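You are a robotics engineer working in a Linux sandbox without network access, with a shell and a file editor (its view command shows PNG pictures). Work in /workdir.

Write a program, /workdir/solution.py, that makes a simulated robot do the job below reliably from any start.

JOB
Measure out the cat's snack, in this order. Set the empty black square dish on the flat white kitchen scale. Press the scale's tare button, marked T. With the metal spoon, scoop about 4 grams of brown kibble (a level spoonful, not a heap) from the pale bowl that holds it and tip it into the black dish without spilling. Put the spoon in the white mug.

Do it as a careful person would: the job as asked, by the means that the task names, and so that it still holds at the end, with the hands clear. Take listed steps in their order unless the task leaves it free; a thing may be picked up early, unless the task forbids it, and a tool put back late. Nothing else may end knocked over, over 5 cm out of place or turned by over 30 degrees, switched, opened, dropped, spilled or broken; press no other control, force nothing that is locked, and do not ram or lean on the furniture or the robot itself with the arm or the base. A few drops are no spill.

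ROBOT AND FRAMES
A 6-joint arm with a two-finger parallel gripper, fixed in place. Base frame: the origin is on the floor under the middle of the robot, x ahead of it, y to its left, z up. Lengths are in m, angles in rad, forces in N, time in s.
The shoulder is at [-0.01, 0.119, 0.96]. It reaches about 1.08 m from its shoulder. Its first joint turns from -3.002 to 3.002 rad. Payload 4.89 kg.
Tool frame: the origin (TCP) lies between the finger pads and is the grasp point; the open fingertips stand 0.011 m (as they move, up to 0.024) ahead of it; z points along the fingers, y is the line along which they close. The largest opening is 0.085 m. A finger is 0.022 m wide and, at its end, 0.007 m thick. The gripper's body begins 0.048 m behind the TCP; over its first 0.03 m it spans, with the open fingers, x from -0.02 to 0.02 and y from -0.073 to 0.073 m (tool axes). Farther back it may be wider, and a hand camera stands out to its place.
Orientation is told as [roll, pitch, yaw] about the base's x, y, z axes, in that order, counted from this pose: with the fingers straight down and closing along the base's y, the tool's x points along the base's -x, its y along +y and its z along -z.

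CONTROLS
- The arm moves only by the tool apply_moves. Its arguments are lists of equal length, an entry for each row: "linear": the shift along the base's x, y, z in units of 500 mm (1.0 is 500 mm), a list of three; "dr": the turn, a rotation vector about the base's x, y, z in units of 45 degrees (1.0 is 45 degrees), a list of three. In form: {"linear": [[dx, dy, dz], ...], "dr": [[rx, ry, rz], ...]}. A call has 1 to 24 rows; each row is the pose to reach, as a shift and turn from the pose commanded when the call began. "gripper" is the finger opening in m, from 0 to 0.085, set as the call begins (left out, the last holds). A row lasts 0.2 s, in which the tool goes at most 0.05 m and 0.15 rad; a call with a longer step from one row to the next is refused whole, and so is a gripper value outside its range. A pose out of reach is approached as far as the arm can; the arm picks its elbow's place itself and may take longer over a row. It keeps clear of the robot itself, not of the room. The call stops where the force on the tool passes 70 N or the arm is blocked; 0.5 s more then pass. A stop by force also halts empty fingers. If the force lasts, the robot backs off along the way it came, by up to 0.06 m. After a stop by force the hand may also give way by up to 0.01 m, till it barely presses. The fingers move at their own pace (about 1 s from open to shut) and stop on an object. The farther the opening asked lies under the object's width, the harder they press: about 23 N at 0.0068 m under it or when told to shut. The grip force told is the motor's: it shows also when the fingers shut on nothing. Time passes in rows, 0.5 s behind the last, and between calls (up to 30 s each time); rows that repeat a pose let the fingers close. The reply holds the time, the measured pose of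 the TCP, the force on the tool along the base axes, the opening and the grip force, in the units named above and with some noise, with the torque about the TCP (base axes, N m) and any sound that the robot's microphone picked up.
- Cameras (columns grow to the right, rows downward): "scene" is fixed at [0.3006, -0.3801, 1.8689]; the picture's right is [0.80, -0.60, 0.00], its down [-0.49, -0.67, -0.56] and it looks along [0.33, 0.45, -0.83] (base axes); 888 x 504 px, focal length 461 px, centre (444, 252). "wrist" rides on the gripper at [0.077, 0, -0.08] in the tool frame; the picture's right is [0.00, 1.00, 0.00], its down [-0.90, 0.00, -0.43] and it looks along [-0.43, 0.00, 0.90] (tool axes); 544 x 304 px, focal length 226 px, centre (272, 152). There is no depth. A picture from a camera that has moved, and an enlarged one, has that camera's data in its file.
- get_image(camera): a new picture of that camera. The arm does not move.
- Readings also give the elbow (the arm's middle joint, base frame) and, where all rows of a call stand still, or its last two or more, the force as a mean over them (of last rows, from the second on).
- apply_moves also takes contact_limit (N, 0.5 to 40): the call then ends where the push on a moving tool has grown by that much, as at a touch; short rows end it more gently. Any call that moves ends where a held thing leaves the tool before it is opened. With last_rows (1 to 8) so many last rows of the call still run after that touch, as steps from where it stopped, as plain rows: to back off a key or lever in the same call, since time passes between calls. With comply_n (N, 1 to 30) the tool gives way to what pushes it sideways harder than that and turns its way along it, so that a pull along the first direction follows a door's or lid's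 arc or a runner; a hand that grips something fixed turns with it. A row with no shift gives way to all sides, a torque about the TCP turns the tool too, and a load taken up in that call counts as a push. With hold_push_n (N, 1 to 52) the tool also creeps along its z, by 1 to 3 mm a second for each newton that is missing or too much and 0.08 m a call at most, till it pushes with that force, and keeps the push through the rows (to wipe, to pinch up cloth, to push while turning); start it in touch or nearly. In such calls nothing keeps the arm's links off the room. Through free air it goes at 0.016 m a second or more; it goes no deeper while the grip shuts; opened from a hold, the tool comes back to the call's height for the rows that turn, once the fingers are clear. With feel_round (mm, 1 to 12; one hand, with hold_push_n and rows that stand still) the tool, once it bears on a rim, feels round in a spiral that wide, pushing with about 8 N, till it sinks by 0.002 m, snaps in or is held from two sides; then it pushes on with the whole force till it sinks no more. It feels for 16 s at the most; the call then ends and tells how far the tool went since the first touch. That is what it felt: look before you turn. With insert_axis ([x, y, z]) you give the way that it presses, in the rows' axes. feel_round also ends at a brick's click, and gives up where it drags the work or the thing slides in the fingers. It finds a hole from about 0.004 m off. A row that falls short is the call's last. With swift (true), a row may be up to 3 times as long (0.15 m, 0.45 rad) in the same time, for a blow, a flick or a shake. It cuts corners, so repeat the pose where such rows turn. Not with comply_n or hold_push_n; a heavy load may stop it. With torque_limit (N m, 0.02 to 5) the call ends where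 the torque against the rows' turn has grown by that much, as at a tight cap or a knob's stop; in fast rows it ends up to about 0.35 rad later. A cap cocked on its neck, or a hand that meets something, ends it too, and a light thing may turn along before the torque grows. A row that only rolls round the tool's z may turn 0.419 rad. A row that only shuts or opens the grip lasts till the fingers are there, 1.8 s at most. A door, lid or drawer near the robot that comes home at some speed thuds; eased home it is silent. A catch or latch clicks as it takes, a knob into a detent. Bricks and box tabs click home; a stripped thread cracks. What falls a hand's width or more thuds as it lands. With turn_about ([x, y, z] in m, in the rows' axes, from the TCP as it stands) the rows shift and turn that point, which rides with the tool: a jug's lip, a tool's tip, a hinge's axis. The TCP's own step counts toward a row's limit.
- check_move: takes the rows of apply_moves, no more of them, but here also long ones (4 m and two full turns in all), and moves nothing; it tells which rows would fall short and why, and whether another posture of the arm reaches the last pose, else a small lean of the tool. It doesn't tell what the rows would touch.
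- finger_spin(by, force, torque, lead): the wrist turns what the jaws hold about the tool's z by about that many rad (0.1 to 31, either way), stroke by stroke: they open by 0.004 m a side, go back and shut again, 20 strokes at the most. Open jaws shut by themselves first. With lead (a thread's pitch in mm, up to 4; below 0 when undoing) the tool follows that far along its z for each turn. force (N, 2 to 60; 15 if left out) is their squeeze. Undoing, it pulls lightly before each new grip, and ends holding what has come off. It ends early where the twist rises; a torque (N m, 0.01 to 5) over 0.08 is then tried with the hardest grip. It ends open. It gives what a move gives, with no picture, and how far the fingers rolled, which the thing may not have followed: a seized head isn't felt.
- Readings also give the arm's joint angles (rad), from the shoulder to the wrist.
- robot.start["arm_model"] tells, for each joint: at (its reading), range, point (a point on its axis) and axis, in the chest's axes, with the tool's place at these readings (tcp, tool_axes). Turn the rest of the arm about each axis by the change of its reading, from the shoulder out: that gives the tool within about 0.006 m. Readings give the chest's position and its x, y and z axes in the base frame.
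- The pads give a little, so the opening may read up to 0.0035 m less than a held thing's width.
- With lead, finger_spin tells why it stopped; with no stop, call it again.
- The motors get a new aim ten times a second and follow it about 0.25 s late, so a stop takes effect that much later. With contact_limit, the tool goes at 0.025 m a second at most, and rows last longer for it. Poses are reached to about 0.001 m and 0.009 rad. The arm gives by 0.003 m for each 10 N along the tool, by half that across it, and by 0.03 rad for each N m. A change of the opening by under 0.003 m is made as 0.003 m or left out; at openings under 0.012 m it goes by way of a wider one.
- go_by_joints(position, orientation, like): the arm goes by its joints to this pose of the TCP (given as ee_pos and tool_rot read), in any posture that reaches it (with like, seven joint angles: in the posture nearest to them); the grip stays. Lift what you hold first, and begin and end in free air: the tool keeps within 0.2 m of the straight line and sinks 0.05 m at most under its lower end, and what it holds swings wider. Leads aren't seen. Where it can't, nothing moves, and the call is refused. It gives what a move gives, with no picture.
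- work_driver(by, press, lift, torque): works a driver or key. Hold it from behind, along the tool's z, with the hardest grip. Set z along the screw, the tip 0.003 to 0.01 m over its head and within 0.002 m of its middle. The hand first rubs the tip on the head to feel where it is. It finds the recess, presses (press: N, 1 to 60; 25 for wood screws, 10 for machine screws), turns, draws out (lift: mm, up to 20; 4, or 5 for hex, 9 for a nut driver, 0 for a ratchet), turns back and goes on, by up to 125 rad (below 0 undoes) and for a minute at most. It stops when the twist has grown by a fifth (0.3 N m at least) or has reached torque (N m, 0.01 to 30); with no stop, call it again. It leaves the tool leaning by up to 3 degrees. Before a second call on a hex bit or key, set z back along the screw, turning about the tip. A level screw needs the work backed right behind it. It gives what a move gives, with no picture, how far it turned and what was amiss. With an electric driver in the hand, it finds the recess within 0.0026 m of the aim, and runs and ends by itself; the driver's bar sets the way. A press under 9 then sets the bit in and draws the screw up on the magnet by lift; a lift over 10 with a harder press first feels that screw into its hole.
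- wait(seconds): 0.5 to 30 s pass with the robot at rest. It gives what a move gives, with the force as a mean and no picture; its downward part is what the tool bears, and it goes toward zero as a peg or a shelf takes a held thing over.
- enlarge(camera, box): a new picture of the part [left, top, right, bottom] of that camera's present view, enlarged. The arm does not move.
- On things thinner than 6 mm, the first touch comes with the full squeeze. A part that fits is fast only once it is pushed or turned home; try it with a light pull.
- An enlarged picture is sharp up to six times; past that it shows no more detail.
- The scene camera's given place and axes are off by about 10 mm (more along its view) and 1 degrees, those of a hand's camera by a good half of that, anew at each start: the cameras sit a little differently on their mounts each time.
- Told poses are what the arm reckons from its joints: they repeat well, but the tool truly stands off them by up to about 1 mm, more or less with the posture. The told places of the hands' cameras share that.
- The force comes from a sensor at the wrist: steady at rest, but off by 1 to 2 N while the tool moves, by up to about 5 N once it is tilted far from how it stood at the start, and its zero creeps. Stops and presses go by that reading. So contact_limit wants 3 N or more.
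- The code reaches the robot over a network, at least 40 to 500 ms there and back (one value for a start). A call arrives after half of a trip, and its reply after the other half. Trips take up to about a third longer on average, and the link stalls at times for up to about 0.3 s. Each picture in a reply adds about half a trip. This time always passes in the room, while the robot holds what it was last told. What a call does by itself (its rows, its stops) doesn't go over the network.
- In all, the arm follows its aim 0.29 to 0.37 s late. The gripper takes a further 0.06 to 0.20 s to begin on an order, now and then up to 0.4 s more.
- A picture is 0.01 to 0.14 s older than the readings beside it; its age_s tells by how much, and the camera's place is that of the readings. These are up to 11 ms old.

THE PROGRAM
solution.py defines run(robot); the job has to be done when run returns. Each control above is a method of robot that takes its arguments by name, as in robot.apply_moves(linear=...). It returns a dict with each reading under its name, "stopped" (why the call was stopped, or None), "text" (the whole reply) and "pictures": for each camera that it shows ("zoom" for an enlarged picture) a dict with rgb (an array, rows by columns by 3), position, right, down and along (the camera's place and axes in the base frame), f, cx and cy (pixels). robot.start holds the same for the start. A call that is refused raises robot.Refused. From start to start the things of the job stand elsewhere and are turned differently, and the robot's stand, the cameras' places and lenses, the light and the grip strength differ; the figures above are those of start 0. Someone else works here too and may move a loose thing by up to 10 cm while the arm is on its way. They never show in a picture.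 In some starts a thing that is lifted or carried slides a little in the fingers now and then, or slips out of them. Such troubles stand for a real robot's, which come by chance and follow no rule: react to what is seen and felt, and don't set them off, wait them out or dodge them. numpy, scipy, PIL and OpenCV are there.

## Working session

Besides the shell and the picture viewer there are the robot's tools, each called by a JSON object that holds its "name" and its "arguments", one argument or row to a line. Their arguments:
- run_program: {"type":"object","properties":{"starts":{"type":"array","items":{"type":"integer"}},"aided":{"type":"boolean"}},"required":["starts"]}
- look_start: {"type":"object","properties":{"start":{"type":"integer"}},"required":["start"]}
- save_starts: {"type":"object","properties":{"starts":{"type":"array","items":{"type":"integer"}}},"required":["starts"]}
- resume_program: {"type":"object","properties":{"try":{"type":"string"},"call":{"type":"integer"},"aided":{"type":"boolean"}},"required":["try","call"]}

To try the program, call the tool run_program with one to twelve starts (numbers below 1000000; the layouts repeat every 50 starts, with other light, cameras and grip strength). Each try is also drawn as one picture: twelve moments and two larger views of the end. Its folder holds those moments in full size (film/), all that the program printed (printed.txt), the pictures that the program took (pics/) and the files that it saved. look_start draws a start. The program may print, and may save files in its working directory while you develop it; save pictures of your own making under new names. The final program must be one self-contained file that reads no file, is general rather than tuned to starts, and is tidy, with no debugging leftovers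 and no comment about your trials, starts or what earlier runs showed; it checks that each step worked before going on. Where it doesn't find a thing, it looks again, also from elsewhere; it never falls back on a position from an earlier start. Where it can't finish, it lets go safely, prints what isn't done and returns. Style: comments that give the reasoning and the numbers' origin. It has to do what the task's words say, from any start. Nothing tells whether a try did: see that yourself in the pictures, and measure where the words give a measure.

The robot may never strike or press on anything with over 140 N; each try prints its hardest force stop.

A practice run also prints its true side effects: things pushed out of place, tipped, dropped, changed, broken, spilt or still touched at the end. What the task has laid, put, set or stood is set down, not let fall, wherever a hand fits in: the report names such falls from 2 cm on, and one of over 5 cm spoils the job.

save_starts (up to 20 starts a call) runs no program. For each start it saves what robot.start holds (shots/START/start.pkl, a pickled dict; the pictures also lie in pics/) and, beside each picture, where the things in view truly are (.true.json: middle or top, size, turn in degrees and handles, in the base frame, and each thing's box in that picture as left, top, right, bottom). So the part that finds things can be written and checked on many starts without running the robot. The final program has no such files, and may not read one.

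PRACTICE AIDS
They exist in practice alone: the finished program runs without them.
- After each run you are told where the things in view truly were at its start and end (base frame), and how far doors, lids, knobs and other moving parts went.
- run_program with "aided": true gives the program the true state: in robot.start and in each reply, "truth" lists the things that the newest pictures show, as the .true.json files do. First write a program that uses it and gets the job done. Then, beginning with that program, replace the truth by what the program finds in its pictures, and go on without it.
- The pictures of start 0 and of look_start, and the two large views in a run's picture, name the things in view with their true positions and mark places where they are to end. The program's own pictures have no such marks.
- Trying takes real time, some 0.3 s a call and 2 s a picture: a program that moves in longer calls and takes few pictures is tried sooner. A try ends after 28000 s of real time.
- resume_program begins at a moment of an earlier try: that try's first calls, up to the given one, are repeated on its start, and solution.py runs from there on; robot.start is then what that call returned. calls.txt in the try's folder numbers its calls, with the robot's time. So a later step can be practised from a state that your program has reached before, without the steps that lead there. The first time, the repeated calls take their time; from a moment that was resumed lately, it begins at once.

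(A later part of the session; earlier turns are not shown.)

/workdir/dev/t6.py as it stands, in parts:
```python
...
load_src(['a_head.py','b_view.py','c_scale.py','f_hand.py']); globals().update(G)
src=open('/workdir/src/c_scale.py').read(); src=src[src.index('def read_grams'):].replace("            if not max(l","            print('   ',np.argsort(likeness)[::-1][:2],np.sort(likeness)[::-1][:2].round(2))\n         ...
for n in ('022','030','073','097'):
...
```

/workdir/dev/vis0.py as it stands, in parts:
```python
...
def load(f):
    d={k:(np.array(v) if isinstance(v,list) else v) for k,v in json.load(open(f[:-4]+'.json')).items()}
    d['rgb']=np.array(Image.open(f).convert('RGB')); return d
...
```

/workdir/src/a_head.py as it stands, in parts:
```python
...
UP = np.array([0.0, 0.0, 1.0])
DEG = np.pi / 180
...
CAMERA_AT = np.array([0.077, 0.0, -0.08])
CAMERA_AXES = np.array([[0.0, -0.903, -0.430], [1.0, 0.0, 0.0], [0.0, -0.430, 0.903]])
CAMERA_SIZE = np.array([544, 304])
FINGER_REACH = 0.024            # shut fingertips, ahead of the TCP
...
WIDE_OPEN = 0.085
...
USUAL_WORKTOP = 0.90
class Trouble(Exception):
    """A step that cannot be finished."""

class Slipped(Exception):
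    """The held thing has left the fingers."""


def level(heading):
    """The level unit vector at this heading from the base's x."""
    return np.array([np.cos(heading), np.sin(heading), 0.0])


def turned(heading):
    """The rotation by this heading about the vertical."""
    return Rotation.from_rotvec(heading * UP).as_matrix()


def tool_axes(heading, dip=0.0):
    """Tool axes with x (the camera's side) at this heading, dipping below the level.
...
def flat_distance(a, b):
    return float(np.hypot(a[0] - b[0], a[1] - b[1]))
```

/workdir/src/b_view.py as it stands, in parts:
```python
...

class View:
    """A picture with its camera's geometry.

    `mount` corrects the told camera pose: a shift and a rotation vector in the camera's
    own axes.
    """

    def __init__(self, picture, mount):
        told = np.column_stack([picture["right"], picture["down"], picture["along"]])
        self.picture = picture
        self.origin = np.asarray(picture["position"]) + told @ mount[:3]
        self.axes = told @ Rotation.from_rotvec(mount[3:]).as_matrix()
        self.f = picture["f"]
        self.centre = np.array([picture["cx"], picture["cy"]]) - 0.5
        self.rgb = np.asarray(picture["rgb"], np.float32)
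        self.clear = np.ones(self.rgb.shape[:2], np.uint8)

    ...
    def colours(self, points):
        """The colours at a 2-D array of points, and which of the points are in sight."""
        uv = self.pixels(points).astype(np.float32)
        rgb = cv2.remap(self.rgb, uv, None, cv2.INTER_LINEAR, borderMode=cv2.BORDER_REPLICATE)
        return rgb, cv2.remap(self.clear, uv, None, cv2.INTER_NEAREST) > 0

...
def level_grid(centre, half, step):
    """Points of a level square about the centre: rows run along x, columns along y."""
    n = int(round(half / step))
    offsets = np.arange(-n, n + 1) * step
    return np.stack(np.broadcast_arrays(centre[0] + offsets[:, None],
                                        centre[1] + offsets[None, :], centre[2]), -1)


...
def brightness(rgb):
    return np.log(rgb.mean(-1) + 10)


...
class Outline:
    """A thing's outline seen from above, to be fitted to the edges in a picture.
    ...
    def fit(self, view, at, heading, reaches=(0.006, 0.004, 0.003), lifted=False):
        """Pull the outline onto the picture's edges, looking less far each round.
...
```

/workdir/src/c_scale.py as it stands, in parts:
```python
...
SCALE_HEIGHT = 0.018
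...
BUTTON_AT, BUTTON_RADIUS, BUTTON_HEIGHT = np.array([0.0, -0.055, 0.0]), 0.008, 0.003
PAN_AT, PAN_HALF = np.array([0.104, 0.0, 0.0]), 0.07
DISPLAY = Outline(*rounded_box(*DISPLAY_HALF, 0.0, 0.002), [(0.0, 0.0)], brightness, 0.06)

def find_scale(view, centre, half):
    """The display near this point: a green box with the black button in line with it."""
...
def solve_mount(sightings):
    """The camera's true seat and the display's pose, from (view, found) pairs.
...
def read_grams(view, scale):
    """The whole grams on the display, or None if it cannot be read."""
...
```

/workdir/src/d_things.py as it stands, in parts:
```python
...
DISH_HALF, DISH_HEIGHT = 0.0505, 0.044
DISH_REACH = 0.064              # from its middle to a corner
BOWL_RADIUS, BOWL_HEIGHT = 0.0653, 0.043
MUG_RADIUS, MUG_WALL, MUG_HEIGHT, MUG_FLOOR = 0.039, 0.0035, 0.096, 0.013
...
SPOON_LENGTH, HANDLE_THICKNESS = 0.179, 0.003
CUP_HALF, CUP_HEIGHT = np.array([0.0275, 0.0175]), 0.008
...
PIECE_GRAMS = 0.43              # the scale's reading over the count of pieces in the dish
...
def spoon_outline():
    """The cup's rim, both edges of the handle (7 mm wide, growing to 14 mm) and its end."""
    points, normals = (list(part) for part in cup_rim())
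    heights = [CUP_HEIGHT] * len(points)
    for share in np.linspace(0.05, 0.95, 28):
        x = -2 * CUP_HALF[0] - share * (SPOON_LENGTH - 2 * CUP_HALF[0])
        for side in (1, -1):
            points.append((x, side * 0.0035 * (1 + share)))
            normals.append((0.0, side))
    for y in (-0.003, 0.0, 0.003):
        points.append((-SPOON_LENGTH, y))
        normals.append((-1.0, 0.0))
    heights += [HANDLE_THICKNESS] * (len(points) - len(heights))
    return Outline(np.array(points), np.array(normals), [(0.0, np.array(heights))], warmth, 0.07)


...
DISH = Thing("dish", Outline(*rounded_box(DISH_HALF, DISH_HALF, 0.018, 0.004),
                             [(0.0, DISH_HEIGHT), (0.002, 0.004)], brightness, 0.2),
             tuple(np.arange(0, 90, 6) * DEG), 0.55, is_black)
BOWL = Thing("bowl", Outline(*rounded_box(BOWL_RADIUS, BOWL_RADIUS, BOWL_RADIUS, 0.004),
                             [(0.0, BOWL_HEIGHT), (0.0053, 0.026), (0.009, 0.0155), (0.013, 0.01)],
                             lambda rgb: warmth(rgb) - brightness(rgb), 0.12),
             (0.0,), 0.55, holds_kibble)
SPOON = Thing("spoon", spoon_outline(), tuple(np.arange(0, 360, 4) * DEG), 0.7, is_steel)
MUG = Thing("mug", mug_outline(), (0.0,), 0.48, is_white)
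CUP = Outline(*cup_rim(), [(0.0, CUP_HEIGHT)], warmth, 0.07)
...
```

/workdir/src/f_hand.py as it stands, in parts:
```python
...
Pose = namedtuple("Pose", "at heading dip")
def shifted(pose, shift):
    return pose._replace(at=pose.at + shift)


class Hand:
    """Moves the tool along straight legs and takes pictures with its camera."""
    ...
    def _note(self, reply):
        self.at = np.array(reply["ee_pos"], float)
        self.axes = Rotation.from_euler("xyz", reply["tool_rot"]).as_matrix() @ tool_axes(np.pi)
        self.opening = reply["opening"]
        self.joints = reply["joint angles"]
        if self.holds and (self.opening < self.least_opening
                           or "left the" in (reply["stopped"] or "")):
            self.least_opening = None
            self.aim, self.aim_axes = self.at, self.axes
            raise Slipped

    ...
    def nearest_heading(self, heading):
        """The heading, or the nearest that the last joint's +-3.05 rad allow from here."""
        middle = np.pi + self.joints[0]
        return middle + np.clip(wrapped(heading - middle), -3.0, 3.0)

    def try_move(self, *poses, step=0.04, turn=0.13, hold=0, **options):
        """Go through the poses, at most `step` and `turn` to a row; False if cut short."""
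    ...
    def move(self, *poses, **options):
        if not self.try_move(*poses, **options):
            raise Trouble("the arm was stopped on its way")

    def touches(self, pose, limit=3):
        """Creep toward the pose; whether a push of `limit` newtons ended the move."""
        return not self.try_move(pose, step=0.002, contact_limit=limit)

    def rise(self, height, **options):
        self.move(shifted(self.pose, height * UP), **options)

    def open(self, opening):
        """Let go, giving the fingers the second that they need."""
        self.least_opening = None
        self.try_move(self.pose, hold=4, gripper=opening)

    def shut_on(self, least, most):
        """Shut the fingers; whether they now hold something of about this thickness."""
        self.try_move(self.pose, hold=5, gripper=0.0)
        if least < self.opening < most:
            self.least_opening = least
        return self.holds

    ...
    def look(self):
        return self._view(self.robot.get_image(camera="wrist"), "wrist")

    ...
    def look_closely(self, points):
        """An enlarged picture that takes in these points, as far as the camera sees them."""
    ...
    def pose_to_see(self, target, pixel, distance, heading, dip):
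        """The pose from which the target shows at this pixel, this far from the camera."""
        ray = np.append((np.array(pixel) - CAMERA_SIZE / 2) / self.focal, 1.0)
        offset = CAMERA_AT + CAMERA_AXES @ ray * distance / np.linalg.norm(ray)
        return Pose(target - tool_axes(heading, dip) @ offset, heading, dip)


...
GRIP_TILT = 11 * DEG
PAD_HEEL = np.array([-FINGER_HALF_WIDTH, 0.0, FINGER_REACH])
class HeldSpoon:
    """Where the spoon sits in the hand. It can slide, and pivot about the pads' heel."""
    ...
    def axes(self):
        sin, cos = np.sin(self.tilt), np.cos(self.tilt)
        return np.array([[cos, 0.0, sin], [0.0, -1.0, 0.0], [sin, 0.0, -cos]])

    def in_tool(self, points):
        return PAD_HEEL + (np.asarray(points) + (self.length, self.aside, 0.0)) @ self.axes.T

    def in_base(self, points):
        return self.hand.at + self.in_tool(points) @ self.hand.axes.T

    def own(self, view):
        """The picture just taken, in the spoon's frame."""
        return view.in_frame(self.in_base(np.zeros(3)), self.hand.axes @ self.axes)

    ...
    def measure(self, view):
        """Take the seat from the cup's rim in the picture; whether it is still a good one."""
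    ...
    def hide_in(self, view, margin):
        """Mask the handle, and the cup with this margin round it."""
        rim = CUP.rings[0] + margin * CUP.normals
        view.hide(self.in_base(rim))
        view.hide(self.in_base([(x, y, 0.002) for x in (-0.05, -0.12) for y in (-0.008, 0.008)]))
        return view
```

```bash
cd /workdir && python - <<'EOF'
s=open('src/d_things.py').read()
s=s.replace('''    """The cup's rim, both edges of the handle (7 mm wide, growing to 14 mm) and its end."""''','''    """About its middle: the cup's rim, the handle (7 mm wide, growing to 14) and its end."""''')
s=s.replace('''    return Outline(np.array(points), np.array(normals), [(0.0, np.array(heights))], warmth, 0.07)''','''    return Outline(np.array(points) + (SPOON_LENGTH / 2, 0.0), np.array(normals),
                   [(0.0, np.array(heights))], warmth, 0.07)''')
open('src/d_things.py','w').write(s)
s=open('src/a_head.py').read()
s=s.replace('''class Slipped(Exception):
    """The held thing has left the fingers."""
''','''class Setback(Exception):
    """Something has slipped or moved: free the hand, look afresh and go on."""
''')
open('src/a_head.py','w').write(s)
s=open('src/f_hand.py').read()
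s=s.replace("raise Slipped",'raise Setback("the held thing slipped out")')
s=s.replace('''    def touches(self, pose, limit=3):
        """Creep toward the pose; whether a push of `limit` newtons ended the move."""
        return not self.try_move(pose, step=0.002, contact_limit=limit)''','''    def touches(self, pose, limit=3, step=0.002):
        """Creep toward the pose; whether a push of `limit` newtons ended the move."""
        return not self.try_move(pose, step=step, contact_limit=limit)''')
open('src/f_hand.py','w').write(s)
s=open('src/c_scale.py').read()
s=s.replace("PAN_AT, PAN_HALF = np.array([0.104, 0.0, 0.0]), 0.07\n","PAN_AT = np.array([0.104, 0.0, 0.0])\nBODY_AT, BODY_HALF = np.array([0.086, 0.0, 0.0]), np.array([0.11, 0.085])\n")
open('src/c_scale.py','w').write(s)
EOF
cat > src/g_job.py <<'EOF'


# ---------------------------------------------------------------------------------------
# Finding things and getting to them

# Tall appliances line the back of the worktop, from 0.16 behind the scale's display. The
# hand travels in a lane in front of them, and looks from no farther in than its own
# width allows.
LANE, LANE_LIMIT = 0.055, 0.09

# Calibration views of the display: heading, dip, pixel and distance.
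CALIBRATION = [(180, 0, (272, 90), 0.19), (180, 0, (420, 110), 0.27), (255, 25, (330, 130), 0.22),
               (255, -20, (272, 125), 0.20), (180, 20, (140, 70), 0.24), (105, 25, (220, 60), 0.20),
               (105, -20, (272, 140), 0.21)]


class Kitchen:
    """The hand at the worktop, with what it has seen there."""

    def __init__(self, robot):
        self.hand = Hand(robot)
        self.worktop = USUAL_WORKTOP
        self.scale = None
        self.front = None           # the display's x when first seen; the lane counts from it
        self.last_seen = {}         # for each thing, the places to look first

    def above(self, at, height):
        return np.array([at[0], at[1], self.worktop + height])

    def on_scale(self, offset):
        return self.scale.at + turned(self.scale.heading) @ offset

    def place_of(self, thing):
        return self.last_seen[thing.name][0]

    def note(self, thing, at):
        self.last_seen[thing.name].insert(0, at)
        del self.last_seen[thing.name][3:]

    def travel(self, pose, **options):
        """A free move. A long one goes up, along the lane, and straight down at its end."""
        here, legs = self.hand.pose, []
        if flat_distance(here.at, pose.at) > 0.05 or abs(here.heading - pose.heading) > 0.3:
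            z = max(here.at[2], pose.at[2])
            start, end = (shifted(p, (z - p.at[2]) * UP) for p in (here, pose))
            lane = [shifted(p, np.array([min(self.front + LANE - p.at[0], 0.0), 0.0, 0.0]))
                    for p in (start, end)]
            legs = [start, *lane, end]
        self.hand.move(*legs, pose, **options)

    def get_bearings(self):
        """Look along the worktop, and calibrate the camera on the scale's display."""
        survey = []
        # The first three stations take in the worktop within reach; the others look again
        # from higher up and from farther to the sides.
        for x, y, height in ((0.54, 0.35, 0.29), (0.54, 0.05, 0.29), (0.54, -0.28, 0.29),
                             (0.5, -0.5, 0.33), (0.58, -0.25, 0.35), (0.48, -0.1, 0.33),
                             (0.5, 0.55, 0.33)):
            if self.scale is not None and len(survey) >= 3:
                break
            self.hand.move(Pose(self.above((x, y), height), np.pi, 5 * DEG), gripper=WIDE_OPEN)
            view, centre = self.hand.look(), (x + 0.1, y)
            survey.append((view.picture, centre))
            self.scale = self.scale or find_scale(view, self.above(centre, SCALE_HEIGHT), 0.25)
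        if self.scale is None:
            raise Trouble("the scale was not found")
        self.calibrate()
        self.front, self.worktop = self.scale.at[0], self.scale.at[2] - SCALE_HEIGHT
        for thing in (DISH, BOWL, SPOON, MUG):
            sightings = [spot(thing, View(picture, self.hand.mount), self.above(centre, 0.0), 0.24)
                         for picture, centre in survey]
            # White things on the scale's spot are the scale itself.
            self.last_seen[thing.name] = [
                found.at for found in sorted(filter(None, sightings), key=lambda f: -f.score)
                if thing is DISH or self.lift_at(found.at) == 0]

    def calibrate(self):
        for _ in range(3):
            sightings = []
            for heading, dip, pixel, distance in CALIBRATION:
                self.hand.move(self.hand.pose_to_see(self.scale.at, pixel, distance,
                                                     heading * DEG, dip * DEG))
                view = self.hand.look()
                found = find_scale(view, self.scale.at, 0.14)
                if found is not None:
                    sightings.append((view, found))
            if len(sightings) >= 5:
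                mount, scale, misfit = solve_mount(sightings)
                # A good fit leaves 0.3 mm; much more means that the scale moved meanwhile.
                if misfit < 0.0008:
                    self.hand.mount, self.scale = mount, scale
                    return
            if sightings:
                self.scale = sightings[-1][1]
        raise Trouble("the camera could not be calibrated on the scale")

    def lift_at(self, at):
        """How high the scale holds a dish here: fully, with one edge, or not at all."""
        local = (at - self.on_scale(BODY_AT)) @ turned(self.scale.heading)
        outside = (np.abs(local[:2]) - BODY_HALF).max()
        return SCALE_HEIGHT if outside < 0 else 0.012 if outside < DISH_HALF - 0.003 else 0.0

    def spot(self, thing, view, guess, half):
        """The thing near the guess, standing on the worktop or, if it is the dish, the scale."""
        for lift in (SCALE_HEIGHT, 0.0, 0.012) if thing is DISH else (0.0,):
            found = spot(thing, view, self.above(guess, lift), half)
            if found is not None and (thing is not DISH or self.lift_at(found.at) == lift):
                return found
        return None

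    def look_at(self, at):
        """A picture of this point from the lane, with the hand empty and wide open."""
        # From 0.034 behind it, the point shows well clear of the fingers. If the lane does
        # not allow that, the hand goes higher and dips, which turns the view to the back.
        x = min(at[0] + 0.034, self.front + LANE_LIMIT)
        short = at[0] + 0.034 - x
        stand = self.above((x, at[1]), 0.16 + min(short, 0.1))
        dip = min(np.arctan2(short, stand[2] + 0.08 - at[2]), 27 * DEG)
        self.travel(Pose(stand, np.pi, dip), gripper=WIDE_OPEN)
        return self.hand.look()

    def locate(self, thing):
        """Find a thing from close by: where it was last seen, else all along the worktop."""
        sweep = [np.array([self.front + depth, self.scale.at[1] + along, 0.0])
                 for depth, alongs in ((0.06, (0.0, 0.2, 0.4, 0.6, 0.8)), (0.22, (0.7, 0.5, 0.3)))
                 for along in alongs]
        for guess in self.last_seen[thing.name] + sweep:
            # Off the middle of the picture a find is less sure, so it gets a second look.
            for half in (0.15, 0.04, 0.04):
                view = self.look_at(self.above(guess, thing.outline.rings[0, 0, 2]))
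                found = self.spot(thing, view, guess, half)
                if found is None:
                    break
                if flat_distance(found.at, guess) < 0.02:
                    self.note(thing, found.at)
                    return found
                guess = found.at
        raise Trouble(f"the {thing.name} was not found")

    def confirm(self, thing, found):
        """From the last pose before the grasp: the thing's place, if it is still there."""
        again = self.spot(thing, self.hand.look(), found.at, 0.02)
        if again is None or flat_distance(again.at, found.at) > 0.006:
            raise Setback(f"the {thing.name} is not where it was")
        return found._replace(at=again.at)

    def scale_stands(self, view):
        """Whether the display is still in its place; if not, note where it is now."""
        found = DISPLAY.fit(view, self.scale.at, self.scale.heading, (0.004, 0.003, 0.002))
        if found.score > 0.35 and flat_distance(found.at, self.scale.at) < 0.003:
            return True
        self.scale = find_scale(view, self.scale.at, 0.15) or self.scale
        return False

    def read_display(self):
        """The grams shown, read from where the hand stands; None if they cannot be read."""
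        corners = [self.on_scale(np.array([x, y, 0.0])) for x in (-0.025, 0.025)
                   for y in (-0.042, 0.042)]
        view = self.hand.look_closely(np.array(corners))
        return read_grams(view, DISPLAY.fit(view, self.scale.at, self.scale.heading, (0.003, 0.002)))

    def weigh(self):
        """Go to the scale with the hand empty and read it, from a few sides if need be."""
        for aside in (0.0, 0.03, -0.03):
            self.scale_stands(self.look_at(self.scale.at + (-0.02, aside, 0.0)))
            grams = self.read_display()
            if grams is not None:
                return grams
        raise Trouble("the scale's display could not be read")


# ---------------------------------------------------------------------------------------
# The job

TARGET_GRAMS = 4

# The spoon works along the worktop, toward the robot's right: the hand then leans over
# the lane, and not toward the appliances or the robot's own body.
STROKE = 270 * DEG
CARRY_HEIGHT = 0.08             # of the tip; the dish on the scale stands 0.062 high

# Into the mug the hand leans toward the robot and a little left, away from the kettle.
MUG_HEADING, MUG_PITCH = 155 * DEG, 64 * DEG

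STEPS = ("setting the dish on the scale", "taring the scale", "measuring out 4 g of kibble",
         "putting the spoon in the mug")


def least_pitch(reach, height):
    """The flattest the spoon can lie with its tip there and its handle clear of the rim."""
    pitches = np.arange(0, 80, 0.25) * DEG
    over_rim = (height + (reach + BOWL_RADIUS - 0.004) * np.tan(pitches)
                - CUP_HEIGHT / np.cos(pitches) - BOWL_HEIGHT)
    return pitches[np.argmax(over_rim > 0.003)]


class Job(Kitchen):
    def __init__(self, robot):
        super().__init__(robot)
        self.done = set()
        self.spoon = None           # its seat, while it is held
        self.spoon_rest = None      # the pose in which it was picked up
        self.load = 0               # pieces on the spoon
        self.grams = 0              # the display's last reading since the tare
        self.served = 0             # pieces tipped into the dish

    def work(self):
        self.get_bearings()
        for _ in range(12):
            try:
                self.place_dish()
                if STEPS[1] not in self.done:
                    self.tare()
                if STEPS[3] in self.done:
                    return self.check_snack()
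                self.grams = self.weigh() if self.served else 0
                self.locate(BOWL)
                self.locate(MUG)
                self.pick_up_spoon()
                self.measure_out()
                self.put_spoon_in_mug()
            except Setback as setback:
                print(f"Looking again: {setback}.")
                self.free_hand()
        raise Trouble("too many setbacks")

    def free_hand(self):
        """Put down what is held, the spoon where it came from, and lift the hand clear."""
        try:
            if self.hand.holds and self.spoon is not None:
                if self.load:
                    self.tip_back(self.hover(BOWL))
                self.travel(shifted(self.spoon_rest, 0.06 * UP))
                self.hand.move(shifted(self.spoon_rest, 0.012 * UP), step=0.02)
            if self.hand.holds:
                self.hand.touches(shifted(self.hand.pose, -0.06 * UP))
        except Setback:
            if self.hand.holds:
                self.load = 0
                return self.free_hand()
        self.spoon, self.load = None, 0
        self.hand.open(0.026)
        self.hand.rise(max(self.worktop + 0.14 - self.hand.at[2], 0.02))

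    # The dish

    def place_dish(self):
        """See that the dish stands in the middle of the pan, and put it there if not."""
        self.done.discard(STEPS[0])
        for _ in range(3):
            dish = self.locate(DISH)
            if flat_distance(dish.at, self.on_scale(PAN_AT)) < 0.012:
                self.done.add(STEPS[0])
                return
            bowl = self.locate(BOWL)
            self.carry_dish(self.pinch_dish(dish, bowl), bowl)
            self.scale_stands(self.look_at(self.scale.at))
        raise Setback("the dish is not on the pan")

    @staticmethod
    def dish_pose(foot, heading):
        """The pinch on a wall of a dish standing there, the pads reaching half way down."""
        wall = foot + (DISH_HALF - 0.0015) * level(heading - np.pi / 2)
        return Pose(wall + (DISH_HEIGHT / 2 + FINGER_REACH + 0.001) * UP, heading, 0.0)

    def pinch_dish(self, dish, bowl):
        """The dish is wider than the grip, so take the wall that faces the robot."""
        def merit(heading):
            gap = flat_distance(self.dish_pose(dish.at, heading).at, bowl.at) - BOWL_RADIUS
            return np.cos(heading - STROKE + 10 * DEG) - 50 * max(0.04 - gap, 0.0)

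        heading = self.hand.nearest_heading(max(dish.heading + np.arange(4) * np.pi / 2, key=merit))
        heading = min(heading, 300 * DEG)
        self.travel(shifted(self.dish_pose(dish.at, heading), 0.04 * UP), gripper=0.03)
        dish = self.confirm(DISH, dish)
        if self.hand.touches(self.dish_pose(dish.at, heading), limit=4, step=0.005):
            raise Setback("a finger met the dish's rim")
        if not self.hand.shut_on(0.0012, 0.008):         # the wall reads 2.8 mm
            raise Setback("the fingers missed the dish")
        return dish._replace(heading=heading)

    def carry_dish(self, dish, bowl):
        """Carry it low, so that a slip does no harm: just over the scale, or the bowl."""
        pan, heading = self.on_scale(PAN_AT), STROKE + self.scale.heading
        path = [dish.at, pan]
        if flat_distance(dish.at, pan) > 0.08:
            path[1:1] = [np.array([min(at[0], self.front + LANE), at[1], at[2]]) for at in path]
        nearest = min(flat_distance(point, bowl.at) for a, b in zip(path, path[1:])
                      for point in np.linspace(a, b, 20))
        height = 0.012 + (BOWL_HEIGHT if nearest < BOWL_RADIUS + DISH_REACH + 0.008 else SCALE_HEIGHT)
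        self.hand.move(self.dish_pose(self.above(dish.at, height), dish.heading), step=0.012)
        self.note(DISH, pan)
        self.hand.move(*(self.dish_pose(self.above(at, height), heading) for at in path[1:]),
                       step=0.025)
        if not self.scale_stands(self.hand.look()):
            pan, heading = self.on_scale(PAN_AT), STROKE + self.scale.heading
            self.hand.move(self.dish_pose(self.above(pan, height), heading), step=0.025)
        if not self.hand.touches(self.dish_pose(self.above(pan, -0.005), heading)):
            raise Setback("the dish met nothing to stand on")
        self.hand.open(0.03)
        self.hand.rise(0.05, step=0.02)

    # The tare

    def tare(self):
        """Press T with the shut fingertips, harder each time, until the display shows 0."""
        if self.weigh() <= 0:
            raise Setback("the scale does not feel the dish")
        for force in (8, 14, 24, 40):
            button = self.on_scale(BUTTON_AT) + (BUTTON_HEIGHT + FINGER_REACH) * UP
            over = Pose(button + 0.012 * UP, np.pi, 0.0)
            self.travel(shifted(over, 0.04 * UP), gripper=0.0)
            self.hand.move(over, step=0.02)
            if not self.scale_stands(self.hand.look()):
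                raise Setback("the scale is not where it was")
            # The arm gives 0.3 mm to the newton, and the button travels 2 mm.
            self.hand.touches(over._replace(at=button - (0.006 + 0.0003 * force) * UP), force)
            self.hand.move(shifted(over, 0.04 * UP), step=0.02)
            if self.weigh() == 0:
                self.done.add(STEPS[1])
                return
        raise Trouble("the scale did not tare")

    # The spoon

    def pick_up_spoon(self):
        found, seat = self.locate(SPOON), HeldSpoon(self.hand)
        self.travel(Pose(self.above(found.at, 0.14), np.pi, 0.0), gripper=0.024)
        # Where the wrist's stop leaves the fingers a few degrees off, they square the
        # spoon up as they shut.
        heading = self.hand.nearest_heading(found.heading)

        def grasp(spoon):
            heel = spoon.at + (SPOON_LENGTH / 2 - seat.length) * level(spoon.heading)
            return Pose(heel - tool_axes(heading, -GRIP_TILT) @ PAD_HEEL, heading, -GRIP_TILT)

        self.travel(shifted(grasp(found), 0.025 * UP))
        pose = grasp(self.confirm(SPOON, found))
        # The handle is only 3 mm thick, so the fingertips have to rest on the worktop.
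        self.hand.move(shifted(pose, 0.007 * UP), step=0.01)
        if not self.hand.touches(shifted(pose, -0.006 * UP)) or self.hand.at[2] > pose.at[2] + 0.0025:
            raise Setback("the fingers did not reach the worktop beside the spoon")
        if not self.hand.shut_on(0.005, 0.013):          # the handle is 9 mm wide there
            raise Setback("the fingers missed the spoon")
        self.spoon, self.spoon_rest = seat, pose
        self.hand.rise(0.02, step=0.005)
        if not seat.measure(self.hand.look()):
            raise Setback("the spoon sits badly in the fingers")

    def spoon_pose(self, vessel, reach, height, pitch, aside=0.0, heading=STROKE):
        """The tip `reach` past a vessel's middle, `height` over the worktop."""
        tip = self.above(vessel, height) + reach * level(heading) + aside * level(heading + np.pi / 2)
        return self.spoon.pose(tip, heading, pitch)

    def hover(self, thing):
        """Bring the spoon, level, over the bowl or dish, and find that again past it."""
        # A load stays on at 0.1 m/s, but slides off at a tilt of 12 degrees.
        step = 0.02 if self.load else 0.035
        for height in (CARRY_HEIGHT, CARRY_HEIGHT + 0.06, CARRY_HEIGHT):
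            guess = self.place_of(thing)
            self.travel(self.spoon_pose(guess, 0.02, height, 0.0), step=step)
            view = self.hand.look()
            if not self.load and not self.spoon.measure(view):
                raise Setback("the spoon has shifted in the fingers")
            found = self.spot(thing, self.spoon.hide_in(view, 0.016 if self.load else 0.002),
                              guess, 0.13)
            if found is not None:
                self.note(thing, found.at)
                if height == CARRY_HEIGHT and flat_distance(found.at, guess) < 0.012:
                    return found.at
        raise Setback(f"the {thing.name} is not where it was")

    def scoop(self, bowl, start):
        """Push the pieces ahead of `start` to the bowl's wall, lift them, and count them.

        The kibble lies one piece deep and only rolls ahead of the spoon in the open, so
        the tip follows the bowl's floor (7 mm up) and wall at about 4 mm, while the spoon
        flattens as fast as the rim behind it allows.
        """
        floor, steep = 0.0115, 55 * DEG
        self.hand.move(self.spoon_pose(bowl, start, 0.06, 20 * DEG),
                       self.spoon_pose(bowl, start - 0.002, 0.022, steep), step=0.025)
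        self.hand.move(self.spoon_pose(bowl, start, floor, steep), step=0.004)
        path = [(reach, floor, steep + (least_pitch(reach, floor) - steep) * share)
                for share in (0.25, 0.5, 0.75, 1.0) for reach in [start + (0.04 - start) * share]]
        path += [(reach, height, least_pitch(reach, height)) for reach, height in
                 ((0.045, 0.0145), (0.05, 0.017), (0.054, 0.024), (0.056, 0.035))]
        path += [(0.05, 0.048, 2 * DEG)]
        self.load = None
        self.hand.move(*(self.spoon_pose(bowl, *point) for point in path),
                       self.spoon_pose(bowl, 0.038, 0.058, 0.0, -0.009), step=0.007, turn=0.08)
        front = [(x, y, CUP_HEIGHT) for x in (-0.05, 0.024) for y in (-0.04, 0.04)]
        views = [self.spoon.own(self.hand.look_closely(self.spoon.in_base(front)))]
        self.hand.move(self.spoon_pose(bowl, 0.038, 0.058, 0.0, 0.009), step=0.01)
        views.append(self.spoon.own(self.hand.look_closely(self.spoon.in_base(front))))
        return count_pieces(views)

    def tip_back(self, bowl):
        self.hand.move(*(self.spoon_pose(bowl, reach, height, pitch * DEG) for reach, height, pitch in
                         ((0.025, 0.06, 0), (0.022, 0.032, 35), (0.022, 0.032, 47), (0.022, 0.06, 10))),
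                       step=0.02)
        self.load = 0

    def fill_spoon(self, wanted):
        """Scoop until the spoon holds about this many pieces; a wrong load goes back."""
        # The later the stroke starts, the fewer pieces it gathers, give or take two.
        start = 0.014 + 0.003 * (TARGET_GRAMS / PIECE_GRAMS - wanted)
        for slack in (0.8,) * 6 + (1.8,) * 4 + (2.8,) * 3:
            bowl = self.hover(BOWL)
            self.load = 1
            count = self.scoop(bowl, float(np.clip(start, -0.01, 0.038)))
            if count and abs(count - wanted) < slack:
                self.load = count
                return True
            self.tip_back(bowl)
            start += 0.0015 * (count - wanted)
        return False

    def tip_into_dish(self):
        """Tip the load off low inside the dish, and read the display from above it."""
        dish = self.hover(DISH)
        if flat_distance(dish, self.on_scale(PAN_AT)) > 0.02:
            raise Setback("the dish is no longer on the pan")
        self.served, self.load = self.served + self.load, 0
        self.hand.move(*(self.spoon_pose(dish, reach, height, pitch * DEG) for reach, height, pitch in
                         ((0.018, 0.072, 0), (0.015, 0.06, 15), (0.01, 0.045, 35), (0.01, 0.045, 50))),
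                       step=0.008, turn=0.08, hold=2)
        self.hand.move(self.spoon_pose(dish, 0.01, 0.075, 35 * DEG),
                       self.spoon_pose(dish, 0.02, CARRY_HEIGHT, 0.0, -0.03), step=0.025, hold=3)
        self.grams = self.read_display()
        if self.grams is None:
            raise Setback("the display cannot be read past the spoon")

    def measure_out(self):
        """One spoonful should do; more is only added if the display says it is short."""
        for _ in range(3):
            if self.grams >= TARGET_GRAMS:
                break
            # The display rounds to whole grams; within that, go by the pieces counted.
            there = np.clip(self.served * PIECE_GRAMS, self.grams - 0.4, self.grams + 0.4)
            if not self.fill_spoon((TARGET_GRAMS - there) / PIECE_GRAMS):
                break
            self.tip_into_dish()
        if abs(self.grams - TARGET_GRAMS) <= 1:
            self.done.add(STEPS[2])

    # The mug

    def mug_mouth(self, view, mug):
        """The brightness across the mug's mouth, counted from that of its rim."""
        grid = level_grid(mug + MUG_HEIGHT * UP, MUG_RADIUS, 0.001)
        radius = np.linalg.norm((grid - mug)[..., :2], axis=-1)
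        shade = cv2.GaussianBlur(brightness(view.colours(grid)[0]), (0, 0), 1.5)
        return (shade - np.percentile(shade[radius < MUG_RADIUS], 90))[radius < MUG_RADIUS - 0.007]

    def put_spoon_in_mug(self):
        """Stand the spoon on the mug's floor, its handle at the far rim, and let it lean."""
        guess = self.place_of(MUG)
        lane = self.above((self.front + LANE - 0.04, guess[1] + 0.06), 0.0)
        self.travel(self.spoon_pose(lane, 0.0, CARRY_HEIGHT, 0.0, heading=MUG_HEADING), step=0.035)
        if not self.spoon.measure(self.hand.look()):
            raise Setback("the spoon has shifted in the fingers")
        # From before and beside the mug, the camera sees all of its rim past the spoon.
        beside = self.spoon_pose(guess, 0.07, MUG_HEIGHT + 0.03, 45 * DEG, -0.07, MUG_HEADING)
        self.hand.move(self.spoon_pose(lane, 0.0, MUG_HEIGHT + 0.03, 25 * DEG, heading=MUG_HEADING),
                       beside, step=0.03)
        view = self.spoon.hide_in(self.hand.look(), 0.002)
        found = self.spot(MUG, view, guess, 0.02)
        if found is None or flat_distance(found.at, guess) > 0.008:
            raise Setback("the mug is not where it was")
        mug, empty = found.at, self.mug_mouth(view, found.at)

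        # With the tip 18 mm toward the robot, the handle passes the far rim by 6 mm and
        # the fingers the near one by 10 mm.
        def entry(height):
            return self.spoon_pose(mug, 0.018, height, MUG_PITCH, heading=MUG_HEADING)

        self.hand.move(entry(MUG_HEIGHT + 0.02), step=0.025)
        if self.hand.touches(entry(MUG_FLOOR + 0.003), limit=4, step=0.005):
            if self.hand.at[2] > entry(MUG_FLOOR + 0.012).at[2]:
                self.hand.move(entry(MUG_HEIGHT + 0.02), beside, step=0.02)
                raise Setback("the spoon met the mug on its way in")
        self.spoon = None
        self.hand.open(0.017)
        self.hand.move(shifted(self.hand.pose, -0.06 * self.hand.aim_axes[:, 2]), step=0.01)
        self.hand.move(shifted(beside, 0.02 * UP), beside, step=0.03)
        view = self.hand.look()
        found = self.spot(MUG, view, mug, 0.02)
        # The handle crosses a tenth or more of the mouth.
        if np.mean(np.abs(self.mug_mouth(view, found.at if found else mug) - empty) > 0.2) < 0.05:
            raise Setback("the spoon does not show in the mug")
        self.done.add(STEPS[3])

    def check_snack(self):
        """A last reading, and the hand up and away from everything."""
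        self.grams = self.weigh()
        if abs(self.grams - TARGET_GRAMS) > 1:
            self.done.discard(STEPS[2])
        self.hand.rise(0.1)


def run(robot):
    job = Job(robot)
    try:
        job.work()
    except (Trouble, robot.Refused) as trouble:
        print(f"Stopping: {trouble}.")
        try:
            job.free_hand()
        except (Trouble, robot.Refused):
            job.hand.open(0.026)
    missing = [step for step in STEPS if step not in job.done]
    if missing:
        print(f"Not done: {'; '.join(missing)}. The scale last showed {job.grams} g.")
    else:
        print(f"Done: the scale shows {job.grams} g, and the spoon is in the mug.")
EOF
sed -i 's/^        self.load = None\n//' src/g_job.py; python - <<'EOF'
s=open('/workdir/src/g_job.py').read().replace("        self.load = None\n","")
open('/workdir/src/g_job.py','w').write(s)
EOF
cat > dev/trace.py <<'EOF'


# ---- development tracing (not part of the final program)
import pickle as _pk, traceback as _tb
_LOG = []
_T = [0.0]
def _short(x):
    if isinstance(x, Found): return "(%.4f %.4f %.4f h%.1f s%.2f)" % (*x.at, x.heading / DEG, x.score)
    if isinstance(x, np.ndarray): return str(x.round(4).tolist())
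    return str(x)
_run0, _note0, _count0, _meas0, _mouth0 = run, Hand._note, count_pieces, HeldSpoon.measure, Job.mug_mouth
_F = open("trace.txt", "w")
def _p(*a): print("%6.1f" % _T[0], *a, file=_F, flush=True)
def _note1(self, reply):
    _T[0] = reply["t"]
    if reply.get("stopped"): _p("   stop:", reply["stopped"][:90], np.round(reply["ee_pos"], 4), np.round(reply["contact_force"], 1))
    _note0(self, reply)
Hand._note = _note1
def _count1(views):
    n = _count0(views); _LOG.append(dict(tag="count", n=n, views=[dict(v.__dict__, rgb=None) for v in views])); _p("count", n); _N.append(n); return n
_N = []
count_pieces = _count1
def _meas1(self, view):
    f = CUP.fit(self.own(view), np.zeros(3), 0.0, (0.006, 0.003, 0.002), lifted=True)
    ok = _meas0(self, view); _p("seat s%.2f tilt %.1f len %.1f (%.1f) aside %.1f open %.4f" % (f.score, self.tilt / DEG, self.length * 1e3, self.first_length * 1e3, self.aside * 1e3, self.hand.opening), ok); return ok
HeldSpoon.measure = _meas1
_M = []
def _mouth1(self, view, mug):
    m = _mouth0(self, view, mug); _M.append(m)
    if len(_M) > 1: _p("mouth change", [round(float(np.mean(np.abs(m - _M[-2]) > t)), 3) for t in (0.1, 0.2, 0.3)])
    return m
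Job.mug_mouth = _mouth1
def _wrap(cls, name):
    f = getattr(cls, name)
    def g(self, *a, **k):
        r = f(self, *a, **k)
        if name == "spot": _LOG.append(dict(tag="spot", thing=a[0].name, view=dict(a[1].__dict__, rgb=None), guess=a[2], half=a[3], found=r and tuple(r)))
        _p(name, *[x.name if isinstance(x, Thing) else _short(x) for x in a if isinstance(x, (Thing, float))], "->", _short(r))
        if name == "get_bearings": _p(self.hand.mount.round(4), _short(self.scale), {k: [_short(x) for x in v] for k, v in self.last_seen.items()})
        if name == "shut_on": _p("  opening", self.opening, self.at)
        return r
    setattr(cls, name, g)
for _n in ("spot", "read_display", "scale_stands", "get_bearings"): _wrap(Kitchen, _n)
for _n in ("scoop", "tare", "put_spoon_in_mug", "free_hand"): _wrap(Job, _n)
_wrap(Hand, "shut_on")
def run(robot):
    try: _run0(robot)
    finally:
        print("counts", _N); _pk.dump(_LOG, open("log.pkl", "wb"))
EOF
cat > build.sh <<'EOF'
#!/bin/sh
cd /workdir
cat src/a_head.py src/b_view.py src/c_scale.py src/d_things.py src/f_hand.py src/g_job.py > solution.py
for f in "$@"; do cat dev/$f.py >> solution.py; done
python -m py_compile solution.py && rm -rf __pycache__ && wc -l solution.py
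EOF
chmod +x build.sh; ./build.sh trace; python -m pyflakes solution.py 2>&1 | head; python - <<'EOF'
import pickle,numpy as np
d=pickle.load(open('/workdir/shots/1/start.pkl','rb')); print(d.keys())
g={}; exec(open('/workdir/solution.py').read().split('# ---- development')[0],g)
class R: start=d
h=g['Hand'](R); print(h.pose)
s=g['HeldSpoon'](h); print(s.length,s.in_tool([0,0,0.008]))
import glob,sys; sys.path.insert(0,'/workdir/dev'); import vis0
fs=sorted(glob.glob('/workdir/runs/012_start12/pics/*_zoom.png'))[-40:]
for t in range(10):
    V=[]
    for f in fs[4*t+1:4*t+3]:
        p=vis0.load(f); v=g['View'](p,np.zeros(6)); A=v.axes@g['CAMERA_AXES'].T; at=v.origin-A@g['CAMERA_AT']
        s.tilt=8*g['DEG']; s.length=0.093; h.at,h.axes=at,A; V.append(s.own(v))
    print(g['count_pieces'](V),end=' ')
print('eye [7,12,12,8,11,11,10,9,8,10]')
EOF
```

```text
1304 solution.py
python3.13: No module named pyflakes
dict_keys(['stopped', 'text', 't', 'ee_pos', 'tool_rot', 'contact_force', 'wrist_torque', 'opening', 'grip_force', 'joint angles', 'elbow', 'chest position', 'chest axes', 'pictures', 'arm_model'])
Pose(at=array([0.5056, 0.1083, 1.2203]), heading=np.float64(3.141592653589793), dip=np.float64(-0.0))
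0.08807506853209557 [0.07698335 0.         0.0329525 ]
7 11 11 7 10 11 10 9 8 10 eye [7,12,12,8,11,11,10,9,8,10]
```

{"name": "run_program", "arguments": {
  "starts": [1,16,7]
}}

```text
start 1: the program crashed; ended at 2 s after 2 calls; force stops 0; side effects: none; picture: runs/015_start1/film.png
truly, at the start (base frame, m): feeder dish middle [0.524, -0.095, 0.932], turned 81.0 degrees; kitchen scale pan top [0.618, -0.31, 0.928], turned -90.0 degrees; kitchen scale tare button middle [0.514, -0.365, 0.929], slid to -0.0 (shut 0.0, open 0.002); dessert spoon middle [0.529, 0.37, 0.914], turned 33.0 degrees; cat bowl middle [0.593, 0.082, 0.932], turned -85.0 degrees; mug middle [0.766, 0.274, 0.96], turned -120.0 degrees; kettle lid middle [0.818, 0.118, 1.125], turned to -0.0 degrees (shut 0.0, open 82.0); frother lid middle [0.735, -0.15, 1.098], turned -110.0 degrees; kettle middle [0.802, 0.141, 1.024], turned 125.0 degrees; frothing jug middle [0.743, -0.128, 1.022], turned -110.0 degrees; milk frother start button middle [0.677, -0.129, 0.941], slid to -0.0 (shut 0.0, open 0.002); kettle base middle [0.82, 0.115, 0.921], turned 125.0 degrees; milk frother middle [0.735, -0.15, 0.939], turned -110.0 degrees
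truly, at the end (base frame, m): feeder dish middle [0.524, -0.095, 0.932], turned 81.0 degrees; kitchen scale pan top [0.618, -0.31, 0.928], turned -90.0 degrees; kitchen scale tare button middle [0.514, -0.365, 0.929], slid to -0.0 (shut 0.0, open 0.002); dessert spoon middle [0.529, 0.37, 0.914], turned 33.0 degrees; cat bowl middle [0.593, 0.082, 0.932], turned -85.0 degrees; mug middle [0.766, 0.274, 0.96], turned -120.0 degrees; kettle lid middle [0.818, 0.118, 1.125], turned to -0.0 degrees (shut 0.0, open 82.0); small tray middle [0.785, 0.31, 0.916], turned -85.0 degrees; kettle middle [0.802, 0.141, 1.024], turned 125.0 degrees; kettle switch middle [0.868, 0.216, 0.948], turned to 0.0 degrees (shut 0.0, open 14.0)
truly, parts that move: kitchen scale tare button slides from 0 (shut) to 2 (open) mm: -0 at the start, -0 to -0 on the way, -0 at the end; kettle lid turns from 0 (shut) to 82 (open) degrees: -0 at the start, -0 to -0 on the way, -0 at the end; milk frother start button slides from 0 (shut) to 2 (open) mm: -0 at the start, -0 to -0 on the way, -0 at the end; kettle switch turns from 0 (shut) to 14 (open) degrees: 0 at the start, 0 to 0 on the way, 0 at the end
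counts []
Traceback (most recent call last):
  File "solution.py", line 1302, in run
    try: _run0(robot)
         ~~~~~^^^^^^^
  File "solution.py", line 1244, in run
    job.work()
    ~~~~~~~~^^
  File "solution.py", line 948, in work
    self.get_bearings()
    ~~~~~~~~~~~~~~~~~^^
  File "solution.py", line 1291, in g
    r = f(self, *a, **k)
  File "solution.py", line 802, in get_bearings
    view, centre = self.hand.look(), (x + 0.1, y)
                   ~~~~~~~~~~~~~~^^
  File "solution.py", line 660, in look
    return self._view(self.robot.get_image(camera="wrist"), "wrist")
           ~~~~~~~~~~^^^^^^^^^^^^^^^^^^^^^^^^^^^^^^^^^^^^^^^^^^^^^^^
  File "solution.py", line 645, in _view
    self._note(reply)
    ~~~~~~~~~~^^^^^^^
  File "solution.py", line 1270, in _note1
    _T[0] = reply["t"]
            ~~~~~^^^^^
KeyError: 't'

start 16: the program crashed; ended at 3 s after 2 calls; force stops 0; side effects: none; picture: runs/015_start16/film.png
truly, at the start (base frame, m): feeder dish middle [0.612, -0.144, 0.932], turned 100.0 degrees; kitchen scale pan top [0.668, -0.31, 0.928], turned -90.0 degrees; kitchen scale tare button middle [0.564, -0.365, 0.929], slid to -0.0 (shut 0.0, open 0.002); dessert spoon middle [0.577, 0.384, 0.914], turned -35.0 degrees; cat bowl middle [0.629, 0.04, 0.932], turned -96.0 degrees; mug middle [0.816, 0.274, 0.96], turned -120.0 degrees
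truly, at the end (base frame, m): feeder dish middle [0.612, -0.144, 0.932], turned 100.0 degrees; kitchen scale pan top [0.668, -0.31, 0.928], turned -90.0 degrees; kitchen scale tare button middle [0.564, -0.365, 0.929], slid to -0.0 (shut 0.0, open 0.002); dessert spoon middle [0.577, 0.384, 0.914], turned -35.0 degrees; cat bowl middle [0.629, 0.04, 0.932], turned -96.0 degrees; mug middle [0.816, 0.274, 0.96], turned -120.0 degrees; small tray middle [0.835, 0.31, 0.916], turned -85.0 degrees; kettle lid middle [0.868, 0.118, 1.125], turned to -0.0 degrees (shut 0.0, open 82.0); kettle middle [0.852, 0.141, 1.024], turned 125.0 degrees
truly, parts that move: kitchen scale tare button slides from 0 (shut) to 2 (open) mm: -0 at the start, -0 to -0 on the way, -0 at the end; kettle lid turns from 0 (shut) to 82 (open) degrees: -0 at the start, -0 to -0 on the way, -0 at the end
counts []
Traceback (most recent call last):
  File "solution.py", line 1302, in run
    try: _run0(robot)
         ~~~~~^^^^^^^
  File "solution.py", line 1244, in run
    job.work()
    ~~~~~~~~^^
  File "solution.py", line 948, in work
    self.get_bearings()
    ~~~~~~~~~~~~~~~~~^^
  File "solution.py", line 1291, in g
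    r = f(self, *a, **k)
  File "solution.py", line 802, in get_bearings
    view, centre = self.hand.look(), (x + 0.1, y)
                   ~~~~~~~~~~~~~~^^
  File "solution.py", line 660, in look
    return self._view(self.robot.get_image(camera="wrist"), "wrist")
           ~~~~~~~~~~^^^^^^^^^^^^^^^^^^^^^^^^^^^^^^^^^^^^^^^^^^^^^^^
  File "solution.py", line 645, in _view
    self._note(reply)
    ~~~~~~~~~~^^^^^^^
  File "solution.py", line 1270, in _note1
    _T[0] = reply["t"]
            ~~~~~^^^^^
KeyError: 't'

start 7: the program crashed; ended at 4 s after 2 calls; force stops 0; side effects: none; picture: runs/015_start7/film.png
truly, at the start (base frame, m): feeder dish middle [0.592, -0.136, 0.932], turned 134.0 degrees; kitchen scale pan top [0.668, -0.31, 0.928], turned -90.0 degrees; kitchen scale tare button middle [0.564, -0.365, 0.929], slid to -0.0 (shut 0.0, open 0.002); dessert spoon middle [0.671, 0.391, 0.914], turned -37.0 degrees; cat bowl middle [0.608, 0.035, 0.932], turned -72.0 degrees; mug middle [0.816, 0.274, 0.96], turned -120.0 degrees
truly, at the end (base frame, m): feeder dish middle [0.592, -0.136, 0.932], turned 134.0 degrees; dessert spoon middle [0.671, 0.391, 0.914], turned -37.0 degrees; cat bowl middle [0.608, 0.035, 0.932], turned -72.0 degrees; mug middle [0.816, 0.274, 0.96], turned -120.0 degrees; small tray middle [0.835, 0.31, 0.916], turned -85.0 degrees; kettle lid middle [0.868, 0.118, 1.125], turned to -0.0 degrees (shut 0.0, open 82.0); kettle middle [0.852, 0.141, 1.024], turned 125.0 degrees
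truly, parts that move: kitchen scale tare button slides from 0 (shut) to 2 (open) mm: -0 at the start, -0 to -0 on the way, -0 at the end; kettle lid turns from 0 (shut) to 82 (open) degrees: -0 at the start, -0 to -0 on the way, -0 at the end
counts []
Traceback (most recent call last):
  File "solution.py", line 1302, in run
    try: _run0(robot)
         ~~~~~^^^^^^^
  File "solution.py", line 1244, in run
    job.work()
    ~~~~~~~~^^
  File "solution.py", line 948, in work
    self.get_bearings()
    ~~~~~~~~~~~~~~~~~^^
  File "solution.py", line 1291, in g
    r = f(self, *a, **k)
  File "solution.py", line 802, in get_bearings
    view, centre = self.hand.look(), (x + 0.1, y)
                   ~~~~~~~~~~~~~~^^
  File "solution.py", line 660, in look
    return self._view(self.robot.get_image(camera="wrist"), "wrist")
           ~~~~~~~~~~^^^^^^^^^^^^^^^^^^^^^^^^^^^^^^^^^^^^^^^^^^^^^^^
  File "solution.py", line 645, in _view
    self._note(reply)
    ~~~~~~~~~~^^^^^^^
  File "solution.py", line 1270, in _note1
    _T[0] = reply["t"]
            ~~~~~^^^^^
KeyError: 't'
```

```bash
cd /workdir && wc -l src/* && python - <<'EOF'
import pickle,numpy as np
from scipy.spatial.transform import Rotation as R
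for s in range(0,30,3):
    d=pickle.load(open('shots/%d/start.pkl'%s,'rb')); p=d['pictures']['wrist']
    A=R.from_euler('xyz',d['tool_rot']).as_matrix()@np.diag([-1,1,-1])
    print(s,(A.T@(np.array(p['position'])-d['ee_pos'])).round(4),(A.T@p['along']).round(4),(A.T@p['right']).round(4),p['f'],p['rgb'].shape,d['tool_rot'])
EOF
```

```text
   71 src/a_head.py
  214 src/b_view.py
  118 src/c_scale.py
  133 src/d_things.py
  204 src/f_hand.py
  515 src/g_job.py
 1255 total
0 [ 0.0765  0.0001 -0.0798] [-4.310e-01  1.000e-04  9.024e-01] [1.1e-03 1.0e+00 4.0e-04] 226.5 (304, 544, 3) [0.002, 0.0, -0.002]
3 [ 0.0765  0.0003 -0.0803] [-4.302e-01  5.000e-04  9.027e-01] [1.6e-03 1.0e+00 2.0e-04] 226.5 (304, 544, 3) [0.0, 0.0, 0.0]
6 [ 0.0768  0.0004 -0.08  ] [-4.299e-01 -9.000e-04  9.028e-01] [0.e+00 1.e+00 9.e-04] 226.5 (304, 544, 3) [0.0, 0.0, 0.0]
9 [ 0.077   0.0001 -0.0798] [-0.4294 -0.0015  0.9031] [-5.0e-04  1.0e+00  1.5e-03] 226.5 (304, 544, 3) [0.0, 0.0, 0.0]
12 [ 0.0768 -0.0005 -0.0801] [-4.292e-01 -3.000e-04  9.032e-01] [-1.8e-03  1.0e+00 -5.0e-04] 226.5 (304, 544, 3) [0.0, 0.0, 0.0]
15 [ 0.0762 -0.0002 -0.0801] [-4.304e-01 -2.000e-04  9.027e-01] [-7.e-04  1.e+00 -1.e-04] 226.5 (304, 544, 3) [-0.002, -0.002, 0.0]
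18 [ 0.0766  0.0003 -0.0799] [-4.294e-01  8.000e-04  9.031e-01] [-7.0e-04  1.0e+00 -1.1e-03] 226.5 (304, 544, 3) [0.003, 0.002, 0.0]
21 [ 0.0767 -0.0001 -0.0799] [-4.320e-01 -4.000e-04  9.019e-01] [4.e-04 1.e+00 6.e-04] 226.5 (304, 544, 3) [0.002, 0.002, 0.0]
24 [ 0.0772  0.0002 -0.0802] [-4.314e-01 -3.000e-04  9.023e-01] [-1.7e-03  1.0e+00 -5.0e-04] 226.5 (304, 544, 3) [0.0, -0.002, 0.0]
27 [ 0.0782  0.0002 -0.0797] [-0.4307 -0.0014  0.9025] [-2.2e-03  1.0e+00  4.0e-04] 226.5 (304, 544, 3) [0.0, 0.0, 0.0]
```

```bash
cd /workdir && python - <<'EOF'
s=open('src/a_head.py').read()
s=s.replace("CAMERA_AXES = np.array([[0.0, -0.903, -0.430], [1.0, 0.0, 0.0], [0.0, -0.430, 0.903]])","CAMERA_AXES = np.array([[0.0, -0.9026, -0.4305], [1.0, 0.0, 0.0], [0.0, -0.4305, 0.9026]])")
open('src/a_head.py','w').write(s)
s=open('src/f_hand.py').read()
s=s.replace('''        self._note(reply)
        view = View(reply["pictures"][camera], self.mount)
''','''        picture = reply["pictures"][camera]
        # The camera's told place is also the freshest reading of the tool's.
        self.axes = told_axes(picture) @ CAMERA_AXES.T
        self.at = np.asarray(picture["position"]) - self.axes @ CAMERA_AT
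        view = View(picture, self.mount)
''')
open('src/f_hand.py','w').write(s)
s=open('src/b_view.py').read()
s=s.replace('''        told = np.column_stack([picture["right"], picture["down"], picture["along"]])
''','''        told = told_axes(picture)
''').replace('''class View:''','''def told_axes(picture):
    return np.column_stack([picture["right"], picture["down"], picture["along"]])


class View:''')
open('src/b_view.py','w').write(s)
EOF
./build.sh trace
```

```text
1311 solution.py
```

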